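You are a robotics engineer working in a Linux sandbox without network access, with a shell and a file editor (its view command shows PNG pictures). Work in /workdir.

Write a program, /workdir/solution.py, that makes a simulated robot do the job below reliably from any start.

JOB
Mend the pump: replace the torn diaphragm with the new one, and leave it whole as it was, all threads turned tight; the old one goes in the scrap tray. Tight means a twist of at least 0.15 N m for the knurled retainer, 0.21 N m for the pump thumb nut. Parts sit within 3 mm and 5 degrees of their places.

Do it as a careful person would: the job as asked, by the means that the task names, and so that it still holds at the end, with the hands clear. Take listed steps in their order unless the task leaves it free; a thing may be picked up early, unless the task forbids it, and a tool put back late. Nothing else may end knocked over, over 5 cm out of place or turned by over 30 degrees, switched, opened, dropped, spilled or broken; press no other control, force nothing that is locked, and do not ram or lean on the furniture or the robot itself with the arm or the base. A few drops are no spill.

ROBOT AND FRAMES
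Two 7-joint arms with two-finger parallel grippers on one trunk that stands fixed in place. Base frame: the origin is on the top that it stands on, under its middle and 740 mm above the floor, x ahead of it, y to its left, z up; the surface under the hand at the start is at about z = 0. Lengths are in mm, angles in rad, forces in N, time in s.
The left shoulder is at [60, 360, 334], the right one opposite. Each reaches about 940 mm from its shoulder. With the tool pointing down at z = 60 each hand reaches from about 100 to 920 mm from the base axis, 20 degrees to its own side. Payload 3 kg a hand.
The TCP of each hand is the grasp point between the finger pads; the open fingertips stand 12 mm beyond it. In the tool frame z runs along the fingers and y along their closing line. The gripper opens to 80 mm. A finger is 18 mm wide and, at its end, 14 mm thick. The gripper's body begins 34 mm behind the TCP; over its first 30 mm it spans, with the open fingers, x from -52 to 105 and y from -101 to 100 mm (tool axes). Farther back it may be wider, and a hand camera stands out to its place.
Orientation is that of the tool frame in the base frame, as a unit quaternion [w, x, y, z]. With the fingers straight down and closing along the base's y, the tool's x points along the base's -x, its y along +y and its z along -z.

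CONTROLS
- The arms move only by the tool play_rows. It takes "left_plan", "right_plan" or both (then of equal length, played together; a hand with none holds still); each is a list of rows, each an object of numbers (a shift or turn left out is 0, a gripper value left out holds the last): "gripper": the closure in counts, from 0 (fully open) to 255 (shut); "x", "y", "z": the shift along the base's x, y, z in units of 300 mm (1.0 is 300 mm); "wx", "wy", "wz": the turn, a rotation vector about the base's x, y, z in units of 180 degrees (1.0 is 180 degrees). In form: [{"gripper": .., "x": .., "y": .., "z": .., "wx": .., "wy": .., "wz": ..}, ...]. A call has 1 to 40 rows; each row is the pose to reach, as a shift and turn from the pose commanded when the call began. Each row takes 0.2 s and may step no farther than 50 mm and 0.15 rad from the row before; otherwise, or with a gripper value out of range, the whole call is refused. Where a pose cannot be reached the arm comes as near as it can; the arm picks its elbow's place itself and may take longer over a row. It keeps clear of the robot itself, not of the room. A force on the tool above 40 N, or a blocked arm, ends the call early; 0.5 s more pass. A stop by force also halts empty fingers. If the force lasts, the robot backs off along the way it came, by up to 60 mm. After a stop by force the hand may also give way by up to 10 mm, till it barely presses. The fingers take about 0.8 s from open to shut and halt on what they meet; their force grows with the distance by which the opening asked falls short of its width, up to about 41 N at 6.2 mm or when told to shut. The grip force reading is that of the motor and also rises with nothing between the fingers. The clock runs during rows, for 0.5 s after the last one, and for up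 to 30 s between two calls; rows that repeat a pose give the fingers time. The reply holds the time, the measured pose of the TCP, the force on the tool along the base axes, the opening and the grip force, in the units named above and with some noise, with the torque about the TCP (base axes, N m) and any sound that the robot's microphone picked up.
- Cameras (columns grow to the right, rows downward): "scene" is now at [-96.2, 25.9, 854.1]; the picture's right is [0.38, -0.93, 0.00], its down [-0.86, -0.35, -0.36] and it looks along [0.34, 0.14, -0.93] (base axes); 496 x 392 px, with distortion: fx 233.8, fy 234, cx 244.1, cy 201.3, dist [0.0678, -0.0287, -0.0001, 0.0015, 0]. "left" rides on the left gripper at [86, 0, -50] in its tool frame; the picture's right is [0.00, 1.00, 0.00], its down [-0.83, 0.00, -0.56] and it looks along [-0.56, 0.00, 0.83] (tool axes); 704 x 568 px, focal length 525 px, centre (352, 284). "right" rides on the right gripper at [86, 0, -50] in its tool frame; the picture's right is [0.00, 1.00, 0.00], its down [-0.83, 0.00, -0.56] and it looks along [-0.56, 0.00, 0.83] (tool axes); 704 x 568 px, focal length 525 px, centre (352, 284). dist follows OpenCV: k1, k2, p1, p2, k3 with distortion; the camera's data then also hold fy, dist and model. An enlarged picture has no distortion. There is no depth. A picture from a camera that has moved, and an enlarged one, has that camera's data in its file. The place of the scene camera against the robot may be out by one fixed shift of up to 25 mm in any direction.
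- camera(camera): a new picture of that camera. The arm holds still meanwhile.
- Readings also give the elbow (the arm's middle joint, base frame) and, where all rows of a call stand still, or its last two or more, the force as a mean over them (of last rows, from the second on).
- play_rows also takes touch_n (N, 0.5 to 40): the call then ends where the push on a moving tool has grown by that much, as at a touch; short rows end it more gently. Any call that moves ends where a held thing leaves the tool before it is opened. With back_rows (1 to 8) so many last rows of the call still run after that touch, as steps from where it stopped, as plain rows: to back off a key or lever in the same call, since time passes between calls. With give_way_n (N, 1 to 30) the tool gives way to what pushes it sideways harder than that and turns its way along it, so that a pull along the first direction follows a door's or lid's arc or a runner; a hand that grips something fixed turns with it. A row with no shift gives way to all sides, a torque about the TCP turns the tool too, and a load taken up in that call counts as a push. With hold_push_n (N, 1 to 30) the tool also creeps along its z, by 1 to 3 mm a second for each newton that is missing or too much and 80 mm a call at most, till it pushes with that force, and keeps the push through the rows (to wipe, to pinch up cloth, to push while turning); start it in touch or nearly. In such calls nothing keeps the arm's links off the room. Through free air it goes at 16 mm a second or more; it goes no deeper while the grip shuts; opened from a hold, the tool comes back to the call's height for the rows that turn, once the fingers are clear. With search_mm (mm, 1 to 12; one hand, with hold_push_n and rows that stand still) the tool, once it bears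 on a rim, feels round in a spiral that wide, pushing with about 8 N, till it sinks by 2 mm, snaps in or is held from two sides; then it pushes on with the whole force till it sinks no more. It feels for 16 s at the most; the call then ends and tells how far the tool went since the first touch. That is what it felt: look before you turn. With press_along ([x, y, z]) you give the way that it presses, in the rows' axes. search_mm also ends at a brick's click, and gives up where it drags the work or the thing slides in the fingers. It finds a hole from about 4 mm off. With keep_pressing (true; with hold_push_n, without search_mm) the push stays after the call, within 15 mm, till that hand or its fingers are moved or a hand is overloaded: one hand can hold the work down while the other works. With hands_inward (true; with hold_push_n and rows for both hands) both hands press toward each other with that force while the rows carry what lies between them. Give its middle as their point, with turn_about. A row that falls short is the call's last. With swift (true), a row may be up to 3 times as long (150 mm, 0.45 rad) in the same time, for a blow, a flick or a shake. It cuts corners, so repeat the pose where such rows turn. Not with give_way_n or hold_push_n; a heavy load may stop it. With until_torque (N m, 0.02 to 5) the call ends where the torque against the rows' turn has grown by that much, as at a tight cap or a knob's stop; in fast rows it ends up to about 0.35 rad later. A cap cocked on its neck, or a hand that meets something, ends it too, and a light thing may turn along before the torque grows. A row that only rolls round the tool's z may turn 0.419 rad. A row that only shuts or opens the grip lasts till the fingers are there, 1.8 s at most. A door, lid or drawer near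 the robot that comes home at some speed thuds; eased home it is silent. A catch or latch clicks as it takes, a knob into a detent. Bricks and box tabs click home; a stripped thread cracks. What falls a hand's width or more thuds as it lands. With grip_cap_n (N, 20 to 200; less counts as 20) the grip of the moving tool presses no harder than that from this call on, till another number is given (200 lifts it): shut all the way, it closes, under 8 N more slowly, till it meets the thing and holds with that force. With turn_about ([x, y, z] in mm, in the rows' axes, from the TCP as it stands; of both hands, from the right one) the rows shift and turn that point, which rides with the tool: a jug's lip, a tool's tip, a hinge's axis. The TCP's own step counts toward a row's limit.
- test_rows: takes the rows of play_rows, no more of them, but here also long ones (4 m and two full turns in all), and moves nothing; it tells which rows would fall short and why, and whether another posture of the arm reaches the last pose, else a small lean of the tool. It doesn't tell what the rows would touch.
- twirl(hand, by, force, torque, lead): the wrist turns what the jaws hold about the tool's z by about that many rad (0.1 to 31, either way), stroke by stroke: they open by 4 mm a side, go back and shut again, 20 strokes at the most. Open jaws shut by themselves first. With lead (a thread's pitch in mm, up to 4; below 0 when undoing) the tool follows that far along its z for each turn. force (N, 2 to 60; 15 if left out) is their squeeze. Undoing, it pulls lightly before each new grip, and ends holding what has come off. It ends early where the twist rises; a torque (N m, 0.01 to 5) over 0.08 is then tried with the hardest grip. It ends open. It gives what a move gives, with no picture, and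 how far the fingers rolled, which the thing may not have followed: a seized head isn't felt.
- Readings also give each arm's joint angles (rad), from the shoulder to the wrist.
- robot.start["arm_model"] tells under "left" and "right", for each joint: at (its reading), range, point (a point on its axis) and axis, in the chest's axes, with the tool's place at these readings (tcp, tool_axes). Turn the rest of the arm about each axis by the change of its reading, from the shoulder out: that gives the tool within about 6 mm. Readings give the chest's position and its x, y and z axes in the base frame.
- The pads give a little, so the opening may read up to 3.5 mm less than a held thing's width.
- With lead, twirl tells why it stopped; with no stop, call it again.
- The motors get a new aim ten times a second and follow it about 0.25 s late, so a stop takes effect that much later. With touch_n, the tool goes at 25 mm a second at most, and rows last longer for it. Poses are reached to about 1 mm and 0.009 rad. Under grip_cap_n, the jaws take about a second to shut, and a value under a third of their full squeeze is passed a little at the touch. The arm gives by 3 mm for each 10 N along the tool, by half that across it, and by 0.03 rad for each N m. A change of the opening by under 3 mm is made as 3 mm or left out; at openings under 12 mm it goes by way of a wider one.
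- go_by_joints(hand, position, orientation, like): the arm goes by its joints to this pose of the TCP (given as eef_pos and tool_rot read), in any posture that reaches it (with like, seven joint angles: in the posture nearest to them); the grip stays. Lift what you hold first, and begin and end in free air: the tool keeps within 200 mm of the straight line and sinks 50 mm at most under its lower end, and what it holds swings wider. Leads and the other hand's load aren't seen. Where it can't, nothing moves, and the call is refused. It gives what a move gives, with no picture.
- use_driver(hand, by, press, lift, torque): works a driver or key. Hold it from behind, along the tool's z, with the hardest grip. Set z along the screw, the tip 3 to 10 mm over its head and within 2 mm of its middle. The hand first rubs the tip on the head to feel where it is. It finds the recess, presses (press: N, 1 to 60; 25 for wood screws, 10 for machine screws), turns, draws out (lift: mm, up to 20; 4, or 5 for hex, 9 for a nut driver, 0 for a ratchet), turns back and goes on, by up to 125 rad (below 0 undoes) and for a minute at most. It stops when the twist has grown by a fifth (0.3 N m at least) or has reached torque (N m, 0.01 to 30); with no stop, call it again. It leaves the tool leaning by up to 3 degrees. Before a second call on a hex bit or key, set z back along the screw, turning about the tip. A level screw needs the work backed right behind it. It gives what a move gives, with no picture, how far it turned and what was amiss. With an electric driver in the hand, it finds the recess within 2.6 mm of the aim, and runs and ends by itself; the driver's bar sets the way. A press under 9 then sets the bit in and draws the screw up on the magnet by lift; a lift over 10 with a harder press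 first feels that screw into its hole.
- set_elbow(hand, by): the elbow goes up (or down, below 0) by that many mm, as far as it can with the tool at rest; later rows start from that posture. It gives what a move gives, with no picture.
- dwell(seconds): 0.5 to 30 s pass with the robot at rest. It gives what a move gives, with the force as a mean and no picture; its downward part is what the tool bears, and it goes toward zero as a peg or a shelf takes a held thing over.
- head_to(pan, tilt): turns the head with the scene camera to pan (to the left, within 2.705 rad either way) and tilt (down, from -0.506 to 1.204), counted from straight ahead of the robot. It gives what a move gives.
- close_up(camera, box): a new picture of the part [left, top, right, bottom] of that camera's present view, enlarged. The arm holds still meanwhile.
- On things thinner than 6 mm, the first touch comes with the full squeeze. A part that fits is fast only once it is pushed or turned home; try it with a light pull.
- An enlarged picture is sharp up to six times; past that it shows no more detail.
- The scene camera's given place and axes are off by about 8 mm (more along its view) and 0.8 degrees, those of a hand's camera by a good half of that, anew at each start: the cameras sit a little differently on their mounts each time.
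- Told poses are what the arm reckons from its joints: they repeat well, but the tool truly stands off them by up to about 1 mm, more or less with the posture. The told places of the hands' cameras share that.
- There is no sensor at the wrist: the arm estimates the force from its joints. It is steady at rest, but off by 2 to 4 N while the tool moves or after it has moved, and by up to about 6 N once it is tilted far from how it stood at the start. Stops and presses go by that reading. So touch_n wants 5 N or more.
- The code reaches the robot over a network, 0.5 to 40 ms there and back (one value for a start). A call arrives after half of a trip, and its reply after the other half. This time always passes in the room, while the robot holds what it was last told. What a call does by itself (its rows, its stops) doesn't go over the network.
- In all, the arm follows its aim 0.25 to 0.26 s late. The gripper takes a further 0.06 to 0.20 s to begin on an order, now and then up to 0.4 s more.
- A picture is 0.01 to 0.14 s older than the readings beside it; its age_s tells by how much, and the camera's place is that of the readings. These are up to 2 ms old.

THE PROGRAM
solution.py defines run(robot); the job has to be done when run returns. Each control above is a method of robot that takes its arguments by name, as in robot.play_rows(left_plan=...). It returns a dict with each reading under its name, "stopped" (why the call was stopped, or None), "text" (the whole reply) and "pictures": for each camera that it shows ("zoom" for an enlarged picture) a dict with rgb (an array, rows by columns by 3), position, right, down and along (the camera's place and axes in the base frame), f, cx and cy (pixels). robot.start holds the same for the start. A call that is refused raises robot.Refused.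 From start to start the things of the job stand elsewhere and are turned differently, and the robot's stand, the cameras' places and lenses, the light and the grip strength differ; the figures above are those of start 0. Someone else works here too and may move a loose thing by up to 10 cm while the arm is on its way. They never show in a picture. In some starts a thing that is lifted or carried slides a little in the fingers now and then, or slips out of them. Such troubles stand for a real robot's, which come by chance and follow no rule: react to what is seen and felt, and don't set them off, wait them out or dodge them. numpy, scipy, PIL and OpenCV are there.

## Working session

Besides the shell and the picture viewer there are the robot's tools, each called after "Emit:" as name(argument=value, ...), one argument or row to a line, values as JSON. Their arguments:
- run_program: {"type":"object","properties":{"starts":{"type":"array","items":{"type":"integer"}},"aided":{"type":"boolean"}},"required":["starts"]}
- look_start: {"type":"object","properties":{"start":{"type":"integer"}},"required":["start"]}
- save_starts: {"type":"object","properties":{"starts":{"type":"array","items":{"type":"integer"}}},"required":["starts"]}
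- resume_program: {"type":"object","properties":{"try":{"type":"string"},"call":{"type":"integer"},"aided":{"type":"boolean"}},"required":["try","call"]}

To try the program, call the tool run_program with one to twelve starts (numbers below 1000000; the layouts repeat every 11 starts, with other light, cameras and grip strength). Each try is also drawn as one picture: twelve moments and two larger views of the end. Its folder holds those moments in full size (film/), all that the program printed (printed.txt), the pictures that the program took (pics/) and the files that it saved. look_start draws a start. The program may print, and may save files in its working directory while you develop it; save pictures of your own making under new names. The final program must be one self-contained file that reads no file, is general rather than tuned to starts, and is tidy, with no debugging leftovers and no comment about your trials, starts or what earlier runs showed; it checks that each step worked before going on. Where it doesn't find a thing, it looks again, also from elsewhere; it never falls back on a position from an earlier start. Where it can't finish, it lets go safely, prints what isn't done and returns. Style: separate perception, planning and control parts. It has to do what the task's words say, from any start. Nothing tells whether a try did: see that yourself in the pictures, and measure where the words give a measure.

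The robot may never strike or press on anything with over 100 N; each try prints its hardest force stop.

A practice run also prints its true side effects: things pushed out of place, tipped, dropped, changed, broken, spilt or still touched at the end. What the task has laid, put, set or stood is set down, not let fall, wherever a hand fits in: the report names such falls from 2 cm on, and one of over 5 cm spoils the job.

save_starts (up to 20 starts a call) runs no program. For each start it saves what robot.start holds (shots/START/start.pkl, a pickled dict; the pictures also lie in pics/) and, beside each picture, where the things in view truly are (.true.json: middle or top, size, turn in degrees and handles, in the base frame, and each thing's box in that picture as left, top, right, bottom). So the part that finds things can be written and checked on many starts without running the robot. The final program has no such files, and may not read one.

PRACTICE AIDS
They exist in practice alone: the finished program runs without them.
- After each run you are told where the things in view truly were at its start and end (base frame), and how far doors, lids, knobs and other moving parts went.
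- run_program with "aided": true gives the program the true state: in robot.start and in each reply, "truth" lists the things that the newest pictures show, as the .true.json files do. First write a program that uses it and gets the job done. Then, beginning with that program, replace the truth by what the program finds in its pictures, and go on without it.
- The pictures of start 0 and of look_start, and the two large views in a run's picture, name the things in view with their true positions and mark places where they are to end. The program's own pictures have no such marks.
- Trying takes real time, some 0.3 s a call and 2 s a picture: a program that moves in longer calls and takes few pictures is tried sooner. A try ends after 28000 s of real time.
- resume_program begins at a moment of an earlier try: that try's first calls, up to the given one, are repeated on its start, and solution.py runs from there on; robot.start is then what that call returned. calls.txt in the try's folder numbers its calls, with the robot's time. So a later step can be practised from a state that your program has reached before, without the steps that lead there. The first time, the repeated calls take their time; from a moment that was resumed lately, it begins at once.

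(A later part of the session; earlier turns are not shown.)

```bash
cd /workdir; cut -c1-330 runs/032_start64/log.txt
```

```text
    2.2    #2 play l 8  [330.5 609.7 379.7] y-145.7 t0.2 F [0.0, -1.4, 1.5] Tz 0.17 w 80.0   
    3.3    #3 play r 1  [485.1 25.7 415.9] y179.9 t0.0 F [0.0, 0.0, -0.3] Tz 0.05 w 49.9   
    8.1    #5 play r 21  [479.6 -80.5 420.2] y-46.7 t0.1 F [0.3, -0.6, 0.3] Tz -0.01 w 49.9   [0.623, -0.18, -0.033, 2.047, -0.005, 1.274, -1.737]
    9.0    #6 play l 1  [330.5 609.6 379.7] y-145.7 t0.2 F [0.1, -1.5, 1.5] Tz 0.16 w 64.1   
    9.0    #7 test left hand would fall short: row 4, 5, 6, 7 (row 4: the arm would meet the robot's body; short by 5.0 mm and 0.017 rad; another posture of the arm reaches the last pose)
    9.0    #8 test left hand would fall short: row 5, 6, 7, 8 (row 5: the arm would meet the robot's body; short by 5.0 mm and 0.017 rad; another posture of the arm reaches the last pose)
    9.0    #9 test left hand would fall short: row 4, 5, 6, 7, 8 (row 4: the arm would meet the robot's body; short by 5.0 mm and 0.017 rad; another posture of the arm reaches the last pose
    9.0    #10 test left hand would fall short: row 5, 6, 7, 8, 9 (row 5: the arm would meet the robot's body; short by 5.0 mm and 0.017 rad; another posture of the arm reaches the last pose
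   13.8    #12 play l 21  [306.8 44.4 248.3] y-167.7 t24.7 F [-0.3, -1.5, 0.1] Tz 0.01 w 64.1   [0.333, -0.553, 0.761, 2.885, 0.831, 0.347, 0.567]
   18.3    #13 play l 18  [351.8 55.3 416.4] y133.5 t90.0 F [-0.9, -0.9, 0.7] Tz -0.01 w 64.1   [-0.086, -1.307, 1.08, 2.915, 2.787, 0.709, -1.803]
   19.4    #14 set_ l 0  [351.0 55.3 416.4] y133.5 t89.9 F [0.0, -1.2, 2.5] Tz 0.0 w 64.1  ['left hand out of reach, approached as far as the arm can: row 1'] [0.108, -1.042, 0.826, 2.883, 2.859, 0.599, -2.21]
   20.5    #15 play l 4  [412.9 -8.9 416.1] y132.8 t90.0 F [0.0, -1.3, 1.0] Tz 0.04 w 64.1  ["left hand out of reach, approached as far as the arm can: row 3 (row 3: the arm would meet the robot's body; short by 21.0 mm and 0.0 rad)"] 
   20.5    #16 test left hand would fall short: row 1 (row 1: joint 5 at its end (1 is at the shoulder); short by 12.0 mm and 0.0 rad; another posture of the arm reaches the last pose)
   20.5    #17 test left hand would fall short: row 1 (row 1: joint 5 at its end (1 is at the shoulder); short by 12.0 mm and 0.0 rad; no clear posture reaches the last pose from here; it do
   20.5    #18 test left hand would fall short: row 1 (row 1: joint 5 at its end (1 is at the shoulder); short by 98.0 mm and 0.0 rad; no clear posture reaches the last pose from here; it do
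   21.4    #19 set_ l 0  [412.6 -9.1 416.2] y132.8 t90.1 F [-0.2, -1.3, 1.4] Tz 0.06 w 64.1  ['left hand out of reach, approached as far as the arm can: row 1'] [-0.457, -1.372, 1.295, 2.683, 2.862, 0.838, -1.656]
   26.2    #21 play l 21  [400.2 250.0 339.9] y-179.8 t0.4 F [-0.2, -0.5, 1.6] Tz 0.04 w 64.1   [-0.724, -0.972, 0.864, 2.574, 0.686, 1.382, -0.29]
   26.9    #22 play l 1  [400.2 249.8 340.0] y-179.8 t0.4 F [-0.3, -0.4, 1.6] Tz 0.04 w 64.1   
   28.7    #23 set_ l 0  [400.0 250.0 340.3] y-179.9 t0.4 F [-0.2, 0.0, 1.6] Tz 0.17 w 64.1  ['left hand out of reach, approached as far as the arm can: row 1'] [0.161, -0.611, 0.143, 2.625, 0.082, 1.126, 0.244]
   31.7    #25 play l 12  [329.5 609.5 380.2] y-145.4 t0.2 F [1.7, -1.6, -1.3] Tz 0.01 w 64.1   [-0.319, -0.644, -0.361, 2.513, -0.229, 1.246, 0.063]
   32.7    #26 set_ l 0  [329.7 609.6 380.2] y-145.4 t0.2 F [1.1, -1.4, -1.8] Tz 0.04 w 64.1  ['left hand out of reach, approached as far as the arm can: row 1'] [-0.478, -0.614, -0.227, 2.517, -0.141, 1.229, -0.016]
   32.7 PRINT FAILED 0 the left arm did not get there: out of reach
   34.3    #28 play r 5  [430.1 -29.7 400.1] y-46.3 t0.1 F [0.2, -1.3, -0.4] Tz 0.08 w 49.9   
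   35.0    #29 play l 1  [329.6 609.7 380.2] y-145.4 t0.2 F [1.1, -1.5, -1.8] Tz 0.03 w 64.1   
   35.0    #30 test left hand would fall short: row 4, 5, 6, 7 (row 4: the arm would meet the robot's body; short by 32.0 mm and 0.14 rad; no clear posture reaches the last pose from here; i
   35.0    #31 test left hand would fall short: row 4, 5, 6, 7, 8 (row 4: the arm would meet the robot's body; short by 32.0 mm and 0.14 rad; no clear posture reaches the last pose from here
   35.0    #32 test left hand would fall short: row 5, 6, 7, 8 (row 5: the arm would meet the robot's body; short by 32.0 mm and 0.14 rad; no clear posture reaches the last pose from here; i
   35.0    #33 test left hand would fall short: row 5, 6, 7, 8, 9 (row 5: the arm would meet the robot's body; short by 32.0 mm and 0.14 rad; no clear posture reaches the last pose from here
   35.0    #34 test left hand would fall short: row 12, 13 (row 12: joint 4, 5 at its end (1 is at the shoulder); short by 12.0 mm and 0.122 rad; no clear posture reaches the last pose from 
   35.0    #35 test left hand would fall short: row 10, 11 (row 10: joint 4, 5 at its end (1 is at the shoulder); short by 12.0 mm and 0.087 rad; no clear posture reaches the last pose from 
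   35.0    #36 test left hand would fall short: row 9, 10, 11 (row 9: joint 4 at its end (1 is at the shoulder); short by 49.0 mm and 0.349 rad; no clear posture reaches the last pose from h
   35.0    #37 test left hand would fall short: row 10, 11, 12, 13 (row 10: joint 4 at its end (1 is at the shoulder); short by 33.0 mm and 0.297 rad; no clear posture reaches the last pose 
   36.0    #39 play l 2  [329.6 609.7 380.2] y-145.4 t0.2 F [1.1, -1.4, -1.7] Tz 0.04 w 64.1   
   36.0 PRINT FAILED 1 the left arm has no way to [301. 106. 396.]
   36.0 END cpu 1
```

```bash
cd /workdir; ls; wc -l src/*; ls runs | tail -20
```

```text
dev
pics
runs
shots
solution.py
src
src_031
start0
  150 src/a_geom.py
  250 src/b_parts.py
  440 src/c_percept.py
  338 src/d_plan.py
  327 src/e_control.py
  575 src/f_job.py
 2080 total
029_start62
030_start52
030_start53
030_start57
030_start59
030_start62
030_start63
031_start64
031_start65
031_start66
031_start67
031_start68
031_start69
031_start70
031_start71
031_start72
031_start73
031_start74
031_start75
032_start64
```

```bash
cd /workdir; cat src/f_job.py
```

```text
# --------------------------------------------------------------------------------------------
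# The job
#
# The pump stands too near the left arm's base for a hand to work on it, so the right hand wheels
# it out first and puts it back at the end.  Only the left hand reaches the spares board.
# --------------------------------------------------------------------------------------------

def persist(action, recovery=None, attempts=8):
    """Do something; after trouble, set things right and do it again."""
    for attempt in range(attempts):
        try:
            if attempt and recovery:
                recovery()
            return action()
        except Trouble as trouble:
            print(f"Trouble: {trouble}.")
    raise Lost("that went wrong too often")


class Job:
    RESTS = {"left": level((330, 610), 380, -2.54), "right": level((400, -430), 330, np.pi)}
    SURVEYS = [level((470, -130), 400, np.pi), looking_at((300, -120), 490), looking_at((250, 170), 490)]
    PUMP_AREA, TRAY_AREA = level((180, 220), 0, -1.57), level((160, -110))
    BOARD_AREA, BOARD_LOOKOUT = level((200, 490), SPARE_HEIGHT), level((330, 610), 330, 0.79)
    BOARD_LEVELS = (SPARE_HEIGHT, BOARD_TOP, 0)
    HUB, CROSSING, MEETING = (225, 45), level((400, 250), 340, np.pi), level((480, -80), 420, -0.81)
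    HAND_OVER_ROOM, TUMBLING_ROOM = ring(48, 4, 25), ring(75, 4, 25)

    def __init__(self, robot):
        self.left, self.right = Arm(robot, "left"), Arm(robot, "right")
        self.nuts = [make_nut(x) for x in (STUD_X, -STUD_X)]
        self.covers = self.nuts + make_plates() + [make_retainer()]
        self.torn = make_diaphragm("torn diaphragm", BROWN, self.nuts[0])
        self.spare = make_diaphragm("new diaphragm", GREY, self.nuts[0])
        self.pump, self.tray = Pump(self.covers + [self.torn]), make_tray()
        self.floor = Floor()
        self.lying, self.obstacles, self.surveys, self.tried = [], [], [], []
        self.home = self.home_view = None
        self.wheeled = False

    def steps(self):
        """What there is to do, in order."""
        def moving(verb, part, deliver):
            return f"{verb} the {part.name}", partial(self.transfer, self.right, part, deliver)

        return ([("bring the pump within reach", self.bring_out)]
                + [moving("take off", part, self.park) for part in self.covers]
                + [moving("scrap", self.torn, self.scrap), ("fetch the new diaphragm", self.fetch)]
                + [moving("fit", part, self.fit) for part in [self.spare] + self.covers[::-1]]
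                + [(f"check the twist of the {nut.name}", partial(self.retighten, nut))
                   for nut in self.nuts[::-1]]
                + [("put the pump back in its place", self.bring_home)])

    # Getting about and looking

    def things(self, besides=None):
        """What is known to stand on the table, without the parts at a given pose."""
        return [self.pump, self.tray] + self.obstacles + [
            part for part in self.lying
            if besides is None or distance(place_of(part.pose), place_of(besides)) > 15]

    def travel(self, arm, goal, then=(), tries=8):
        """Go to a pose from which the hand also reaches some further ones."""
        arm.unwind()
        arm.straighten()
        for route in plan_routes(self.floor, arm.path_through, arm.aim, goal)[:tries]:
            if arm.reaches(route + list(then)):
                arm.move(route)
                arm.straighten()
                return arm.settle()
        raise Unreachable(f"the {arm.side} arm has no way to {np.round(goal[:3, 3])}")

    def has_tried(self, pose):
        """Whether a like pose was tried since a hand last took or laid something."""
        return any(distance(pose[:3, 3], other[:3, 3]) < 10 and angle_between(pose, other) < 0.2
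                   for other in self.tried)

    def approach(self, arm, poses, height=HOVER, top=TRAVEL):
        """Go to hover over the first of some poses that the hand can reach and rise from; gives that pose."""
        for pose in sorted(poses, key=self.has_tried)[:24]:
            self.tried.append(pose)
            with suppress(Unreachable):
                self.travel(arm, hovering(pose, height), [pose, at_height(pose, top)], 8 if len(poses) == 1 else 3)
                return pose
        raise Trouble(f"the {arm.side} arm does not reach {np.round(poses[0][:3, 3])}")

    def view_from(self, arm, pose):
        self.travel(arm, pose)
        return arm.look()

    def views_from(self, arm, poses):
        for pose in poses:
            with suppress(Unreachable):
                yield self.view_from(arm, pose)

    def find(self, arm, thing, guesses, radius, views=(), finder=seek):
        """Find a thing in some views, else in new ones; gives the view that shows it."""
        for view in chain(views, self.views_from(arm, plan_lookouts(self.floor, place_of(guesses[0])))):
            sighting = best_of(finder(view, thing, guess, radius) for guess in guesses)
            if sighting:
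                thing.pose = sighting.pose
                return view
        raise Lost(f"the {thing.name} is nowhere to be seen")

    def expect(self, view, thing, radius=12.0, heights=()):
        """Renew the pose of a thing that should be about where it was."""
        guesses = [at_height(thing.pose, z) for z in heights] or [thing.pose]
        sighting = best_of(seek_near(view, thing, guess, radius) for guess in guesses)
        if not sighting:
            raise Trouble(f"the {thing.name} is not as expected")
        thing.pose = sighting.pose

    def measure(self, arm, thing, views):
        """Learn from several views just where a thing is, and how the camera sits."""
        mount, error, pose = arm.eye.mount, arm.eye.error, thing.pose
        for _ in range(2):
            sightings = list(filter(None, (seek_near(view, thing, pose, 25) for view in views)))
            pose = calibrate(sightings, thing, pose[2, 3]) if sightings else pose
        if sum(bool(confirm(view, thing, pose)) for view in views) < 3:
            arm.eye.mount, arm.eye.error = mount, error
            raise Trouble(f"the views of the {thing.name} do not agree")
        thing.pose = pose

    def withdraw(self, arm):
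        """Bring a hand up into free air; it keeps a part that it carries."""
        if not arm.held and arm.opening < 60:
            arm.release(arm.opening + PLAY + arm.SQUEEZE)
        if arm.folding:
            arm.move([at_height(arm.aim, max(arm.aim[2, 3], 45))], 5.0)
            if arm.folding == 1:
                arm.move([arm.pose_at(arm.FOLDED)], 35.0)
            arm.fold([share for share in (0.8, 0.6, 0.4, 0.2) if share < arm.folding] + [0.0])
        elif arm.aim[2, 3] < TRAVEL:
            arm.move([at_height(arm.aim, TRAVEL)], 15.0)

    def rest(self, arm):
        self.withdraw(arm)
        if arm is self.left and arm.aim[1, 3] < self.CROSSING[1, 3]:
            self.travel(arm, self.CROSSING)
        self.travel(arm, self.RESTS[arm.side])

    # Moving the pump

    def map_floor(self):
        self.floor = Floor()
        self.floor.note(self.surveys, [(self.pump.shape, self.home), (self.tray.shape, self.tray.pose)])

    def survey(self):
        arm = self.right
        self.surveys = [self.view_from(arm, pose) for pose in self.SURVEYS]
        arm.eye.learn_table(self.surveys)
        view = self.find(arm, self.pump, [self.PUMP_AREA], 160, self.surveys[:0:-1], first_sight)
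        if not self.wheeled:
            self.home, self.home_view = self.pump.pose, view
        self.find(arm, self.tray, [self.TRAY_AREA], 120, self.surveys[1:])
        self.map_floor()

    def wheel(self, moves):
        arm, grip = self.right, self.pump.pose @ Pump.MOTOR_GRIP
        hub, over = level(self.HUB, TRAVEL, yaw_of(grip)), at_height(grip, TRAVEL - 10)
        self.travel(arm, hub)
        for _ in range(3):
            if arm.reaches([over, grip]):
                break
            arm.raise_elbow(-60)
        arm.play([80.0])
        arm.move([over])
        arm.descend(grip, 48)
        arm.grasp(Pump.MOTOR_WIDTH)
        self.wheeled = True
        wheel_pump(arm, self.pump, moves)
        arm.move([at_height(arm.aim, TRAVEL - 10), turned(hub, yaw_of(arm.aim) - yaw_of(hub))])

    def bring_out(self):
        def attempt():
            self.survey()
            moves = plan_way_out(self.floor, self.tray, self.pump.pose)
            if moves:
                self.wheel(moves)
            above = at_height(self.pump.pose, 230)
            self.measure(self.right, self.pump,
                         [self.view_from(self.right, turned(above, turn)) for turn in (1.2, 0, -1.2)])

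        persist(partial(self.rest, self.left))
        persist(attempt, partial(self.withdraw, self.right))
        home = seek_near(self.home_view, self.pump, self.home, 20)
        tray = seek_near(self.surveys[1], self.tray, self.tray.pose, 20)
        self.home = home.pose if home else self.home
        self.tray.pose = tray.pose if tray else self.tray.pose
        self.map_floor()
        self.home_view, self.surveys = None, []

    def bring_home(self):
        def attempt():
            for tolerance in tolerances:
                self.find(arm, pump, [pump.pose], 120, [self.view_from(arm, self.SURVEYS[-1])])
                error = inverse(self.home) @ pump.pose
                if max(np.linalg.norm(place_of(error)), 60 * abs(yaw_of(error))) < tolerance:
                    return
                self.wheel(plan_way_back(self.floor, self.tray, pump.pose, self.home))
            raise Trouble("the pump is not back in its place")

        arm, pump, tolerances = self.right, self.pump, iter((2, 2.5, 5, 12, 20, 30))
        persist(attempt, partial(self.withdraw, arm))

    # Moving parts

    def transfer(self, arm, part, deliver):
        def attempt():
            if part in self.pump.parts:
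                self.take_off(part)
            elif part is self.torn and self.tray.holds(part.middle):
                return
            elif arm is self.left and distance(place_of(part.pose), arm.base) < 330:
                self.pick_up_close(arm, part)
            else:
                self.pick_up(arm, part)
            deliver(arm, part)

        persist(attempt, partial(self.recover, arm, part), attempts=16)

    def recover(self, arm, part):
        """End with empty fingers, knowing where the part, the pump and the tray are."""
        self.withdraw(arm)
        held = arm.held
        if held:
            self.park(arm, part)
        if arm is self.right:
            self.review_pump(part)
        astray = not held and part not in self.pump.parts
        if arm is self.right and (astray or part is self.torn):
            with suppress(Lost):
                self.find(arm, self.tray, [self.tray.pose], 120)
        if astray:
            self.locate(arm, part)

    def review_pump(self, part):
        """Find the pump anew, unless something hides it, and see whether a part is on it."""
        arm, pump = self.right, self.pump
        self.withdraw(arm)
        view = self.view_from(arm, hovering(grip_on_pump(pump, part)))
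        others = pump.without(part)
        pumps = [Pump(others), Pump(others + [part])]
        sighting = best_of(seek_near(view, each, pump.pose) for each in pumps)
        if not sighting:
            lookout = self.view_from(arm, self.SURVEYS[-1])
            sighting = best_of(seek(lookout, each, pump.pose, 130) for each in pumps)
        if sighting:
            shift, pump.pose = distance(place_of(sighting.pose), place_of(pump.pose)), sighting.pose
            if shift > 15:
                raise Trouble("the pump has been moved")
        if on_pump(view, pump, part, seated=False):
            self.forget(part)
            pump.assemble(others + [part])
        elif part in pump.parts:
            part.pose = at_height(pump.seat_of(part), 0)
            pump.assemble(others)

    def forget(self, part):
        self.lying = [other for other in self.lying if other is not part]

    def suspects(self, arm, part):
        """Places at which a part may lie that has gone astray, the likeliest first."""
        def allowed(points):
            weights = np.interp(self.floor.gaps(points), (-25, -5), (0.15, 1.0))
            for place in places:
                weights[np.linalg.norm(points[..., :2] - place, axis=-1) < 30] = 0
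            return weights

        last, places = level(place_of(part.pose), 0, yaw_of(part.pose)), []
        nooks = [*carry(self.pump.pose, Pump.NOOKS)[:, :2], *(place_of(each.pose) for each in self.lying + [part])]
        nooks.sort(key=partial(distance, place_of(last)))
        for view in self.views_from(arm, plan_lookouts(self.floor, place_of(last))):
            for thing in [self.pump] + self.lying:
                view.cover(thing.shape, thing.pose)
            hint = hints(view, part, last, 330, allowed)[0]
            for place in [place_of(hint.pose)] * int(hint.support > 0.1) + nooks[:3]:
                if all(distance(place, other) > 20 for other in places):
                    places.append(place)
                    yield place
            del nooks[:3]

    def search(self, arm, part):
        """Look closely at one place after the other for a part; gives the views that show it."""
        things, best, showing = self.things(), Sighting(None, 0.5, []), None
        for place in self.suspects(arm, part):
            point = np.r_[place, heights_over(things, place, 0).max() + 12]
            views = list(islice(self.views_from(arm, plan_close_looks(self.floor, self.pump, arm.base, point)), 3))
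            sighting = seek_fallen(views, part, place, things) if len(views) > 1 else best
            if sighting.support > best.support:
                best, showing = sighting, views
            if best.support > 0.6:
                break
        if not showing:
            raise Lost(f"the {part.name} is nowhere to be seen")
        part.pose = best.pose
        return showing

    def locate(self, arm, part):
        """Find a part that has fallen or been moved, and the room round it."""
        self.forget(part)
        if arm is self.left and part.pose[1, 3] > self.CROSSING[1, 3]:
            views = [self.find(arm, part, [at_height(part.pose, z) for z in self.BOARD_LEVELS], 200)]
        else:
            views = self.search(arm, part)
        part.astray = True
        self.lying.append(part)
        self.floor.note(views, [(thing.shape, thing.pose) for thing in self.things()])
        for other in [each for each in self.lying if each not in (part, self.torn)]:
            if any(is_gone(view, other) for view in views):
                with suppress(Lost):
                    self.locate(arm, other)

    def take_off(self, part):
        arm, pump = self.right, self.pump
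        self.approach(arm, [grip_on_pump(pump, part)])
        arm.play([part.width + PLAY])
        view = arm.look()
        self.expect(view, pump)
        if not on_pump(view, pump, part, seated=False):
            raise Trouble(f"the {part.name} is not on the pump")
        arm.descend(grip_on_pump(pump, part))
        part.pose = pump.seat_of(part)
        if part.thread:
            Spanner(arm, part, part.pose).undo()
            part.pose = raised(arm.pose, -part.grip)
        else:
            arm.grasp(part.width)
        arm.take(part)
        pump.assemble(pump.without(part))
        self.withdraw(arm)

    def pick_up(self, arm, part):
        things = self.things(part.pose)
        grips = plan_grips(self.floor, things, arm.base, part)
        if part.astray and (not grips or self.has_tried(grips[0])
                            or assess(self.floor, things, grips[:1], part.width + PLAY)[0] < 0):
            pushes = plan_pushes(self.floor, things, arm.base, part)
            if pushes:
                self.shove(arm, part, pushes)
                raise Trouble(f"the {part.name} had to be shoved into the open")
        if not grips:
            raise Lost(f"the {part.name} lies so that no hand can grip it")
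        grip = self.approach(arm, grips)
        arm.play([part.width + PLAY])
        if not part.astray:
            grip = inverse(part.pose) @ grip
            self.expect(arm.look(), part)
            grip = part.pose @ grip
        self.lift(arm, part, grip, HOVER if part.astray else 30)

    def shove(self, arm, part, pushes):
        start = self.approach(arm, [pose for pose, _ in pushes])
        shift = next(shift for pose, shift in pushes if pose is start)
        arm.play([0.0])
        arm.descend(start, HOVER)
        arm.play(arm.path_through([shifted(arm.aim, shift)], 5.0), touch_n=12.0)
        part.pose = shifted(part.pose, (*(place_of(arm.pose) - place_of(start)), 0))
        arm.move([hovering(shifted(arm.aim, -0.05 * shift))])

    def pick_up_close(self, arm, part):
        entry = arm.pose_at(arm.STRETCHED)
        arm.play([80.0])
        self.travel(arm, entry)
        arm.fold((0.5, 1.0))
        views = [arm.look()]
        for pose in plan_close_grip(arm.base, part)[0]:
            arm.move([pose])
            views.append(arm.look())
        if arm.eye.error > 2:
            self.measure(arm, part, views)
        else:
            self.expect(views[-1], part, 30, self.BOARD_LEVELS)
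        self.lift(arm, part, plan_close_grip(arm.base, part)[1], 18)

    def lift(self, arm, part, grip, gently):
        arm.descend(grip, gently, spare=5.0 if tilt_of(part.pose) < 0.1 else 2.0)
        if arm.is_square_to(part):
            arm.grasp(part.width)
        else:
            arm.grasp(part.shape.top, part.width + 4)
        arm.take(part)
        self.forget(part)
        self.tried, part.astray = [], False
        self.withdraw(arm)

    def lay(self, arm, part, pose, resting):
        """Lower a part to where it rests at this height with the hand at this pose, and let go."""
        arm.move([raised(pose, 14)])
        arm.lower(raised(pose, -min(resting + 4, table_gap(pose, part.width + PLAY))))
        early = arm.pose[2, 3] - pose[2, 3]
        if early > 11:
            self.obstacles.append(Thing("something", part.shape, part.colour, 0, pose @ arm.hold))
            part.stand = None
            raise Trouble(f"something is in the way of the {part.name}")
        part.pose = level(place_of(arm.pose @ arm.hold), resting if early > -2.5 else 0,
                          yaw_of(arm.pose @ arm.hold))
        arm.release(part.width + PLAY)
        self.lying.append(part)
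        self.tried = []

    def spot_for(self, part, askew):
        """Where to lay a part; one that is held askew needs room for the hand to lean."""
        if part.stand in self.lying and not askew and not part.stand.astray:
            return raised(part.stand.pose, part.stand.shape.top)
        stand, things = self.spare.stand, self.things()
        if stand in self.lying:
            things.append(Thing("hand-over", self.HAND_OVER_ROOM, GREY, 0, stand.pose))
        room = self.TUMBLING_ROOM if askew else self.HAND_OVER_ROOM if part is stand else part.shape
        return plan_spot(self.floor, things, part, room)

    def park(self, arm, part):
        """Lay a part aside.  One that is held too far askew is set on its edge and left to tip."""
        spot = self.spot_for(part, tilt_of(arm.hold) > 0.35)
        if arm is self.left and arm.aim[1, 3] > self.CROSSING[1, 3]:
            self.travel(arm, self.CROSSING)
        pose = self.approach(arm, plan_layings(self.floor, self.things(spot), arm.base, part, spot, arm.hold))
        self.lay(arm, part, pose, spot[2, 3])
        arm.move([raised(arm.aim, 25), hovering(pose)])
        if tilt_of(pose @ arm.hold) > 0.15:
            raise Trouble(f"the {part.name} may not stand upright yet")
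        self.expect(arm.look(), part)
        if arm is self.left:
            part.pose = turned(part.pose, yaw_of(spot) - yaw_of(part.pose))

    def scrap(self, arm, part):
        things = [thing for thing in self.things() if thing is not self.tray]
        poses = plan_scrapping(self.floor, things, arm.base, self.tray, arm.hold)
        pose = inverse(self.tray.pose) @ self.approach(arm, poses, 2 * HOVER, HOVER)
        lookout = arm.aim
        self.expect(arm.look(), self.tray)
        pose = self.tray.pose @ pose
        arm.move([raised(pose, 50), raised(pose, 14)])
        arm.lower(pose)
        part.pose = level(place_of(arm.pose @ arm.hold), TRAY_FLOOR)
        arm.release(part.width + 8)
        self.lying.append(part)
        arm.move([raised(pose, 50), lookout])
        view = arm.look()
        self.expect(view, self.tray)
        self.expect(view, part, 25)
        if not self.tray.holds(part.middle):
            raise Trouble(f"the {part.name} is not in the tray")

    def fetch(self):
        arm = self.left
        persist(partial(self.rest, self.right))
        view = persist(partial(self.view_from, arm, self.BOARD_LOOKOUT))
        arm.eye.learn_table([view])
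        self.find(arm, self.spare, [self.BOARD_AREA], 150, [view], first_sight)
        self.transfer(arm, self.spare, self.park)
        persist(partial(self.rest, arm))

    # Putting the pump together

    def fit(self, arm, part):
        pump, seat = self.pump, self.pump.seat_of(part)

        def entry(offset):
            return shifted(at_height(seat, part.pin), (*offset, 0)) @ inverse(arm.hold)

        for offset in np.vstack([(0, 0), circle(1.4, corners=6)[[0, 3, 1, 4, 2, 5]]]):
            if angle_between(np.eye(4), arm.hold) > 0.1 or abs(arm.hold[0, 3]) > 8:
                raise Trouble(f"the {part.name} is held askew")
            self.travel(arm, raised(entry(offset), 14))
            if part.period:
                self.see_hold(arm)
            if Spanner(arm, part, seat).start(entry(offset)) if part.thread else slip_on(arm, entry(offset)):
                break
        else:
            raise Trouble(f"the {part.name} does not go on")
        if part.thread:
            arm.held = None
            pump.assemble(pump.parts + [part])
            Spanner(arm, part, seat).do_up()
        else:
            self.push_home(arm, part, seat)
            pump.assemble(pump.parts + [part])
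        self.inspect(part)

    def see_hold(self, arm):
        view, plate = arm.look(), arm.held
        hold = in_hand(view, plate, arm.hold)
        if hold is None or tilt_of(hold) > 0.1:
            raise Trouble(f"the {plate.name} has shifted in the fingers")
        arm.hold = hold
        if is_upside_down(view, plate, view.hand @ hold):
            self.turn_over(plate)
            raise Trouble(f"the {plate.name} had to be turned over")

    def turn_over(self, plate):
        """Have the left hand take a plate from the right one, roll it over and give it back."""
        def pass_on(giver, taker, grip):
            taker.move([hovering(grip, 40)])
            taker.settle()
            taker.move([grip], 8.0)
            taker.grasp(plate.width)
            plate.pose = pose
            taker.take(plate)
            giver.release(plate.width + PLAY)
            giver.move([hovering(giver.aim, 150)])

        left, right = self.left, self.right
        self.travel(right, self.MEETING)
        grip, pose = right.pose, right.pose @ right.hold
        end = grip_by_end(plate, pose)
        try:
            left.play([plate.width + PLAY])
            self.travel(left, hovering(end, 150))
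            pass_on(right, left, end)
            left.roll_by(-np.pi)
            pose = turned(pose, np.pi * (plate.period > np.pi))
            pass_on(left, right, grip)
            left.roll_by(np.pi)
        finally:
            persist(partial(self.rest, left))

    def push_home(self, arm, part, seat):
        """Slide a part that is over its pins down to its seat, and let go."""
        arm.move([at_height(seat @ inverse(arm.hold), arm.aim[2, 3])])
        for _ in range(3):
            goal = (seat @ inverse(arm.hold))[2, 3]
            if not arm.lower(at_height(arm.aim, goal - 5), touch=12.0):
                raise Trouble(f"nothing bears the {part.name}")
            if part.period:
                self.see_hold(arm)
            short = (arm.pose @ arm.hold)[2, 3] - seat[2, 3]
            if short < (2.0 if part.period else 8.0):
                part.pose = seat
                return arm.release(part.width + PLAY)
            arm.rub(0.8)
        raise Trouble(f"the {part.name} sticks on its way down")

    def inspect(self, part):
        arm = self.right
        arm.move([raised(arm.aim, 30), hovering(grip_on_pump(self.pump, part))])
        view = arm.look()
        self.expect(view, self.pump)
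        if not on_pump(view, self.pump, part, seated=True):
            raise Trouble(f"the {part.name} does not sit in its place")

    def retighten(self, nut):
        def attempt():
            self.approach(arm, [grip_on_pump(pump, nut)])
            self.expect(arm.look(), pump)
            arm.descend(grip_on_pump(pump, nut))
            Spanner(arm, nut, pump.seat_of(nut)).do_up()
            self.inspect(nut)

        arm, pump = self.right, self.pump
        persist(attempt, partial(self.review_pump, nut), attempts=4)

    def finish(self):
        """Lay down what is still held, and bring both hands clear."""
        for arm in (self.left, self.right):
            with suppress(Trouble, Lost):
                self.withdraw(arm)
                if arm.held:
                    self.park(arm, arm.held)
            with suppress(Trouble, Lost):
                self.rest(arm)


def run(robot):
    job = Job(robot)
    steps = job.steps()
    for index, (_, step) in enumerate(steps):
        try:
            step()
        except Lost as reason:
            print(f"Giving up: {reason}.  Not done: {'; '.join(name for name, _ in steps[index:])}.")
            break
    else:
        print("The pump is mended.")
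    job.finish()
```

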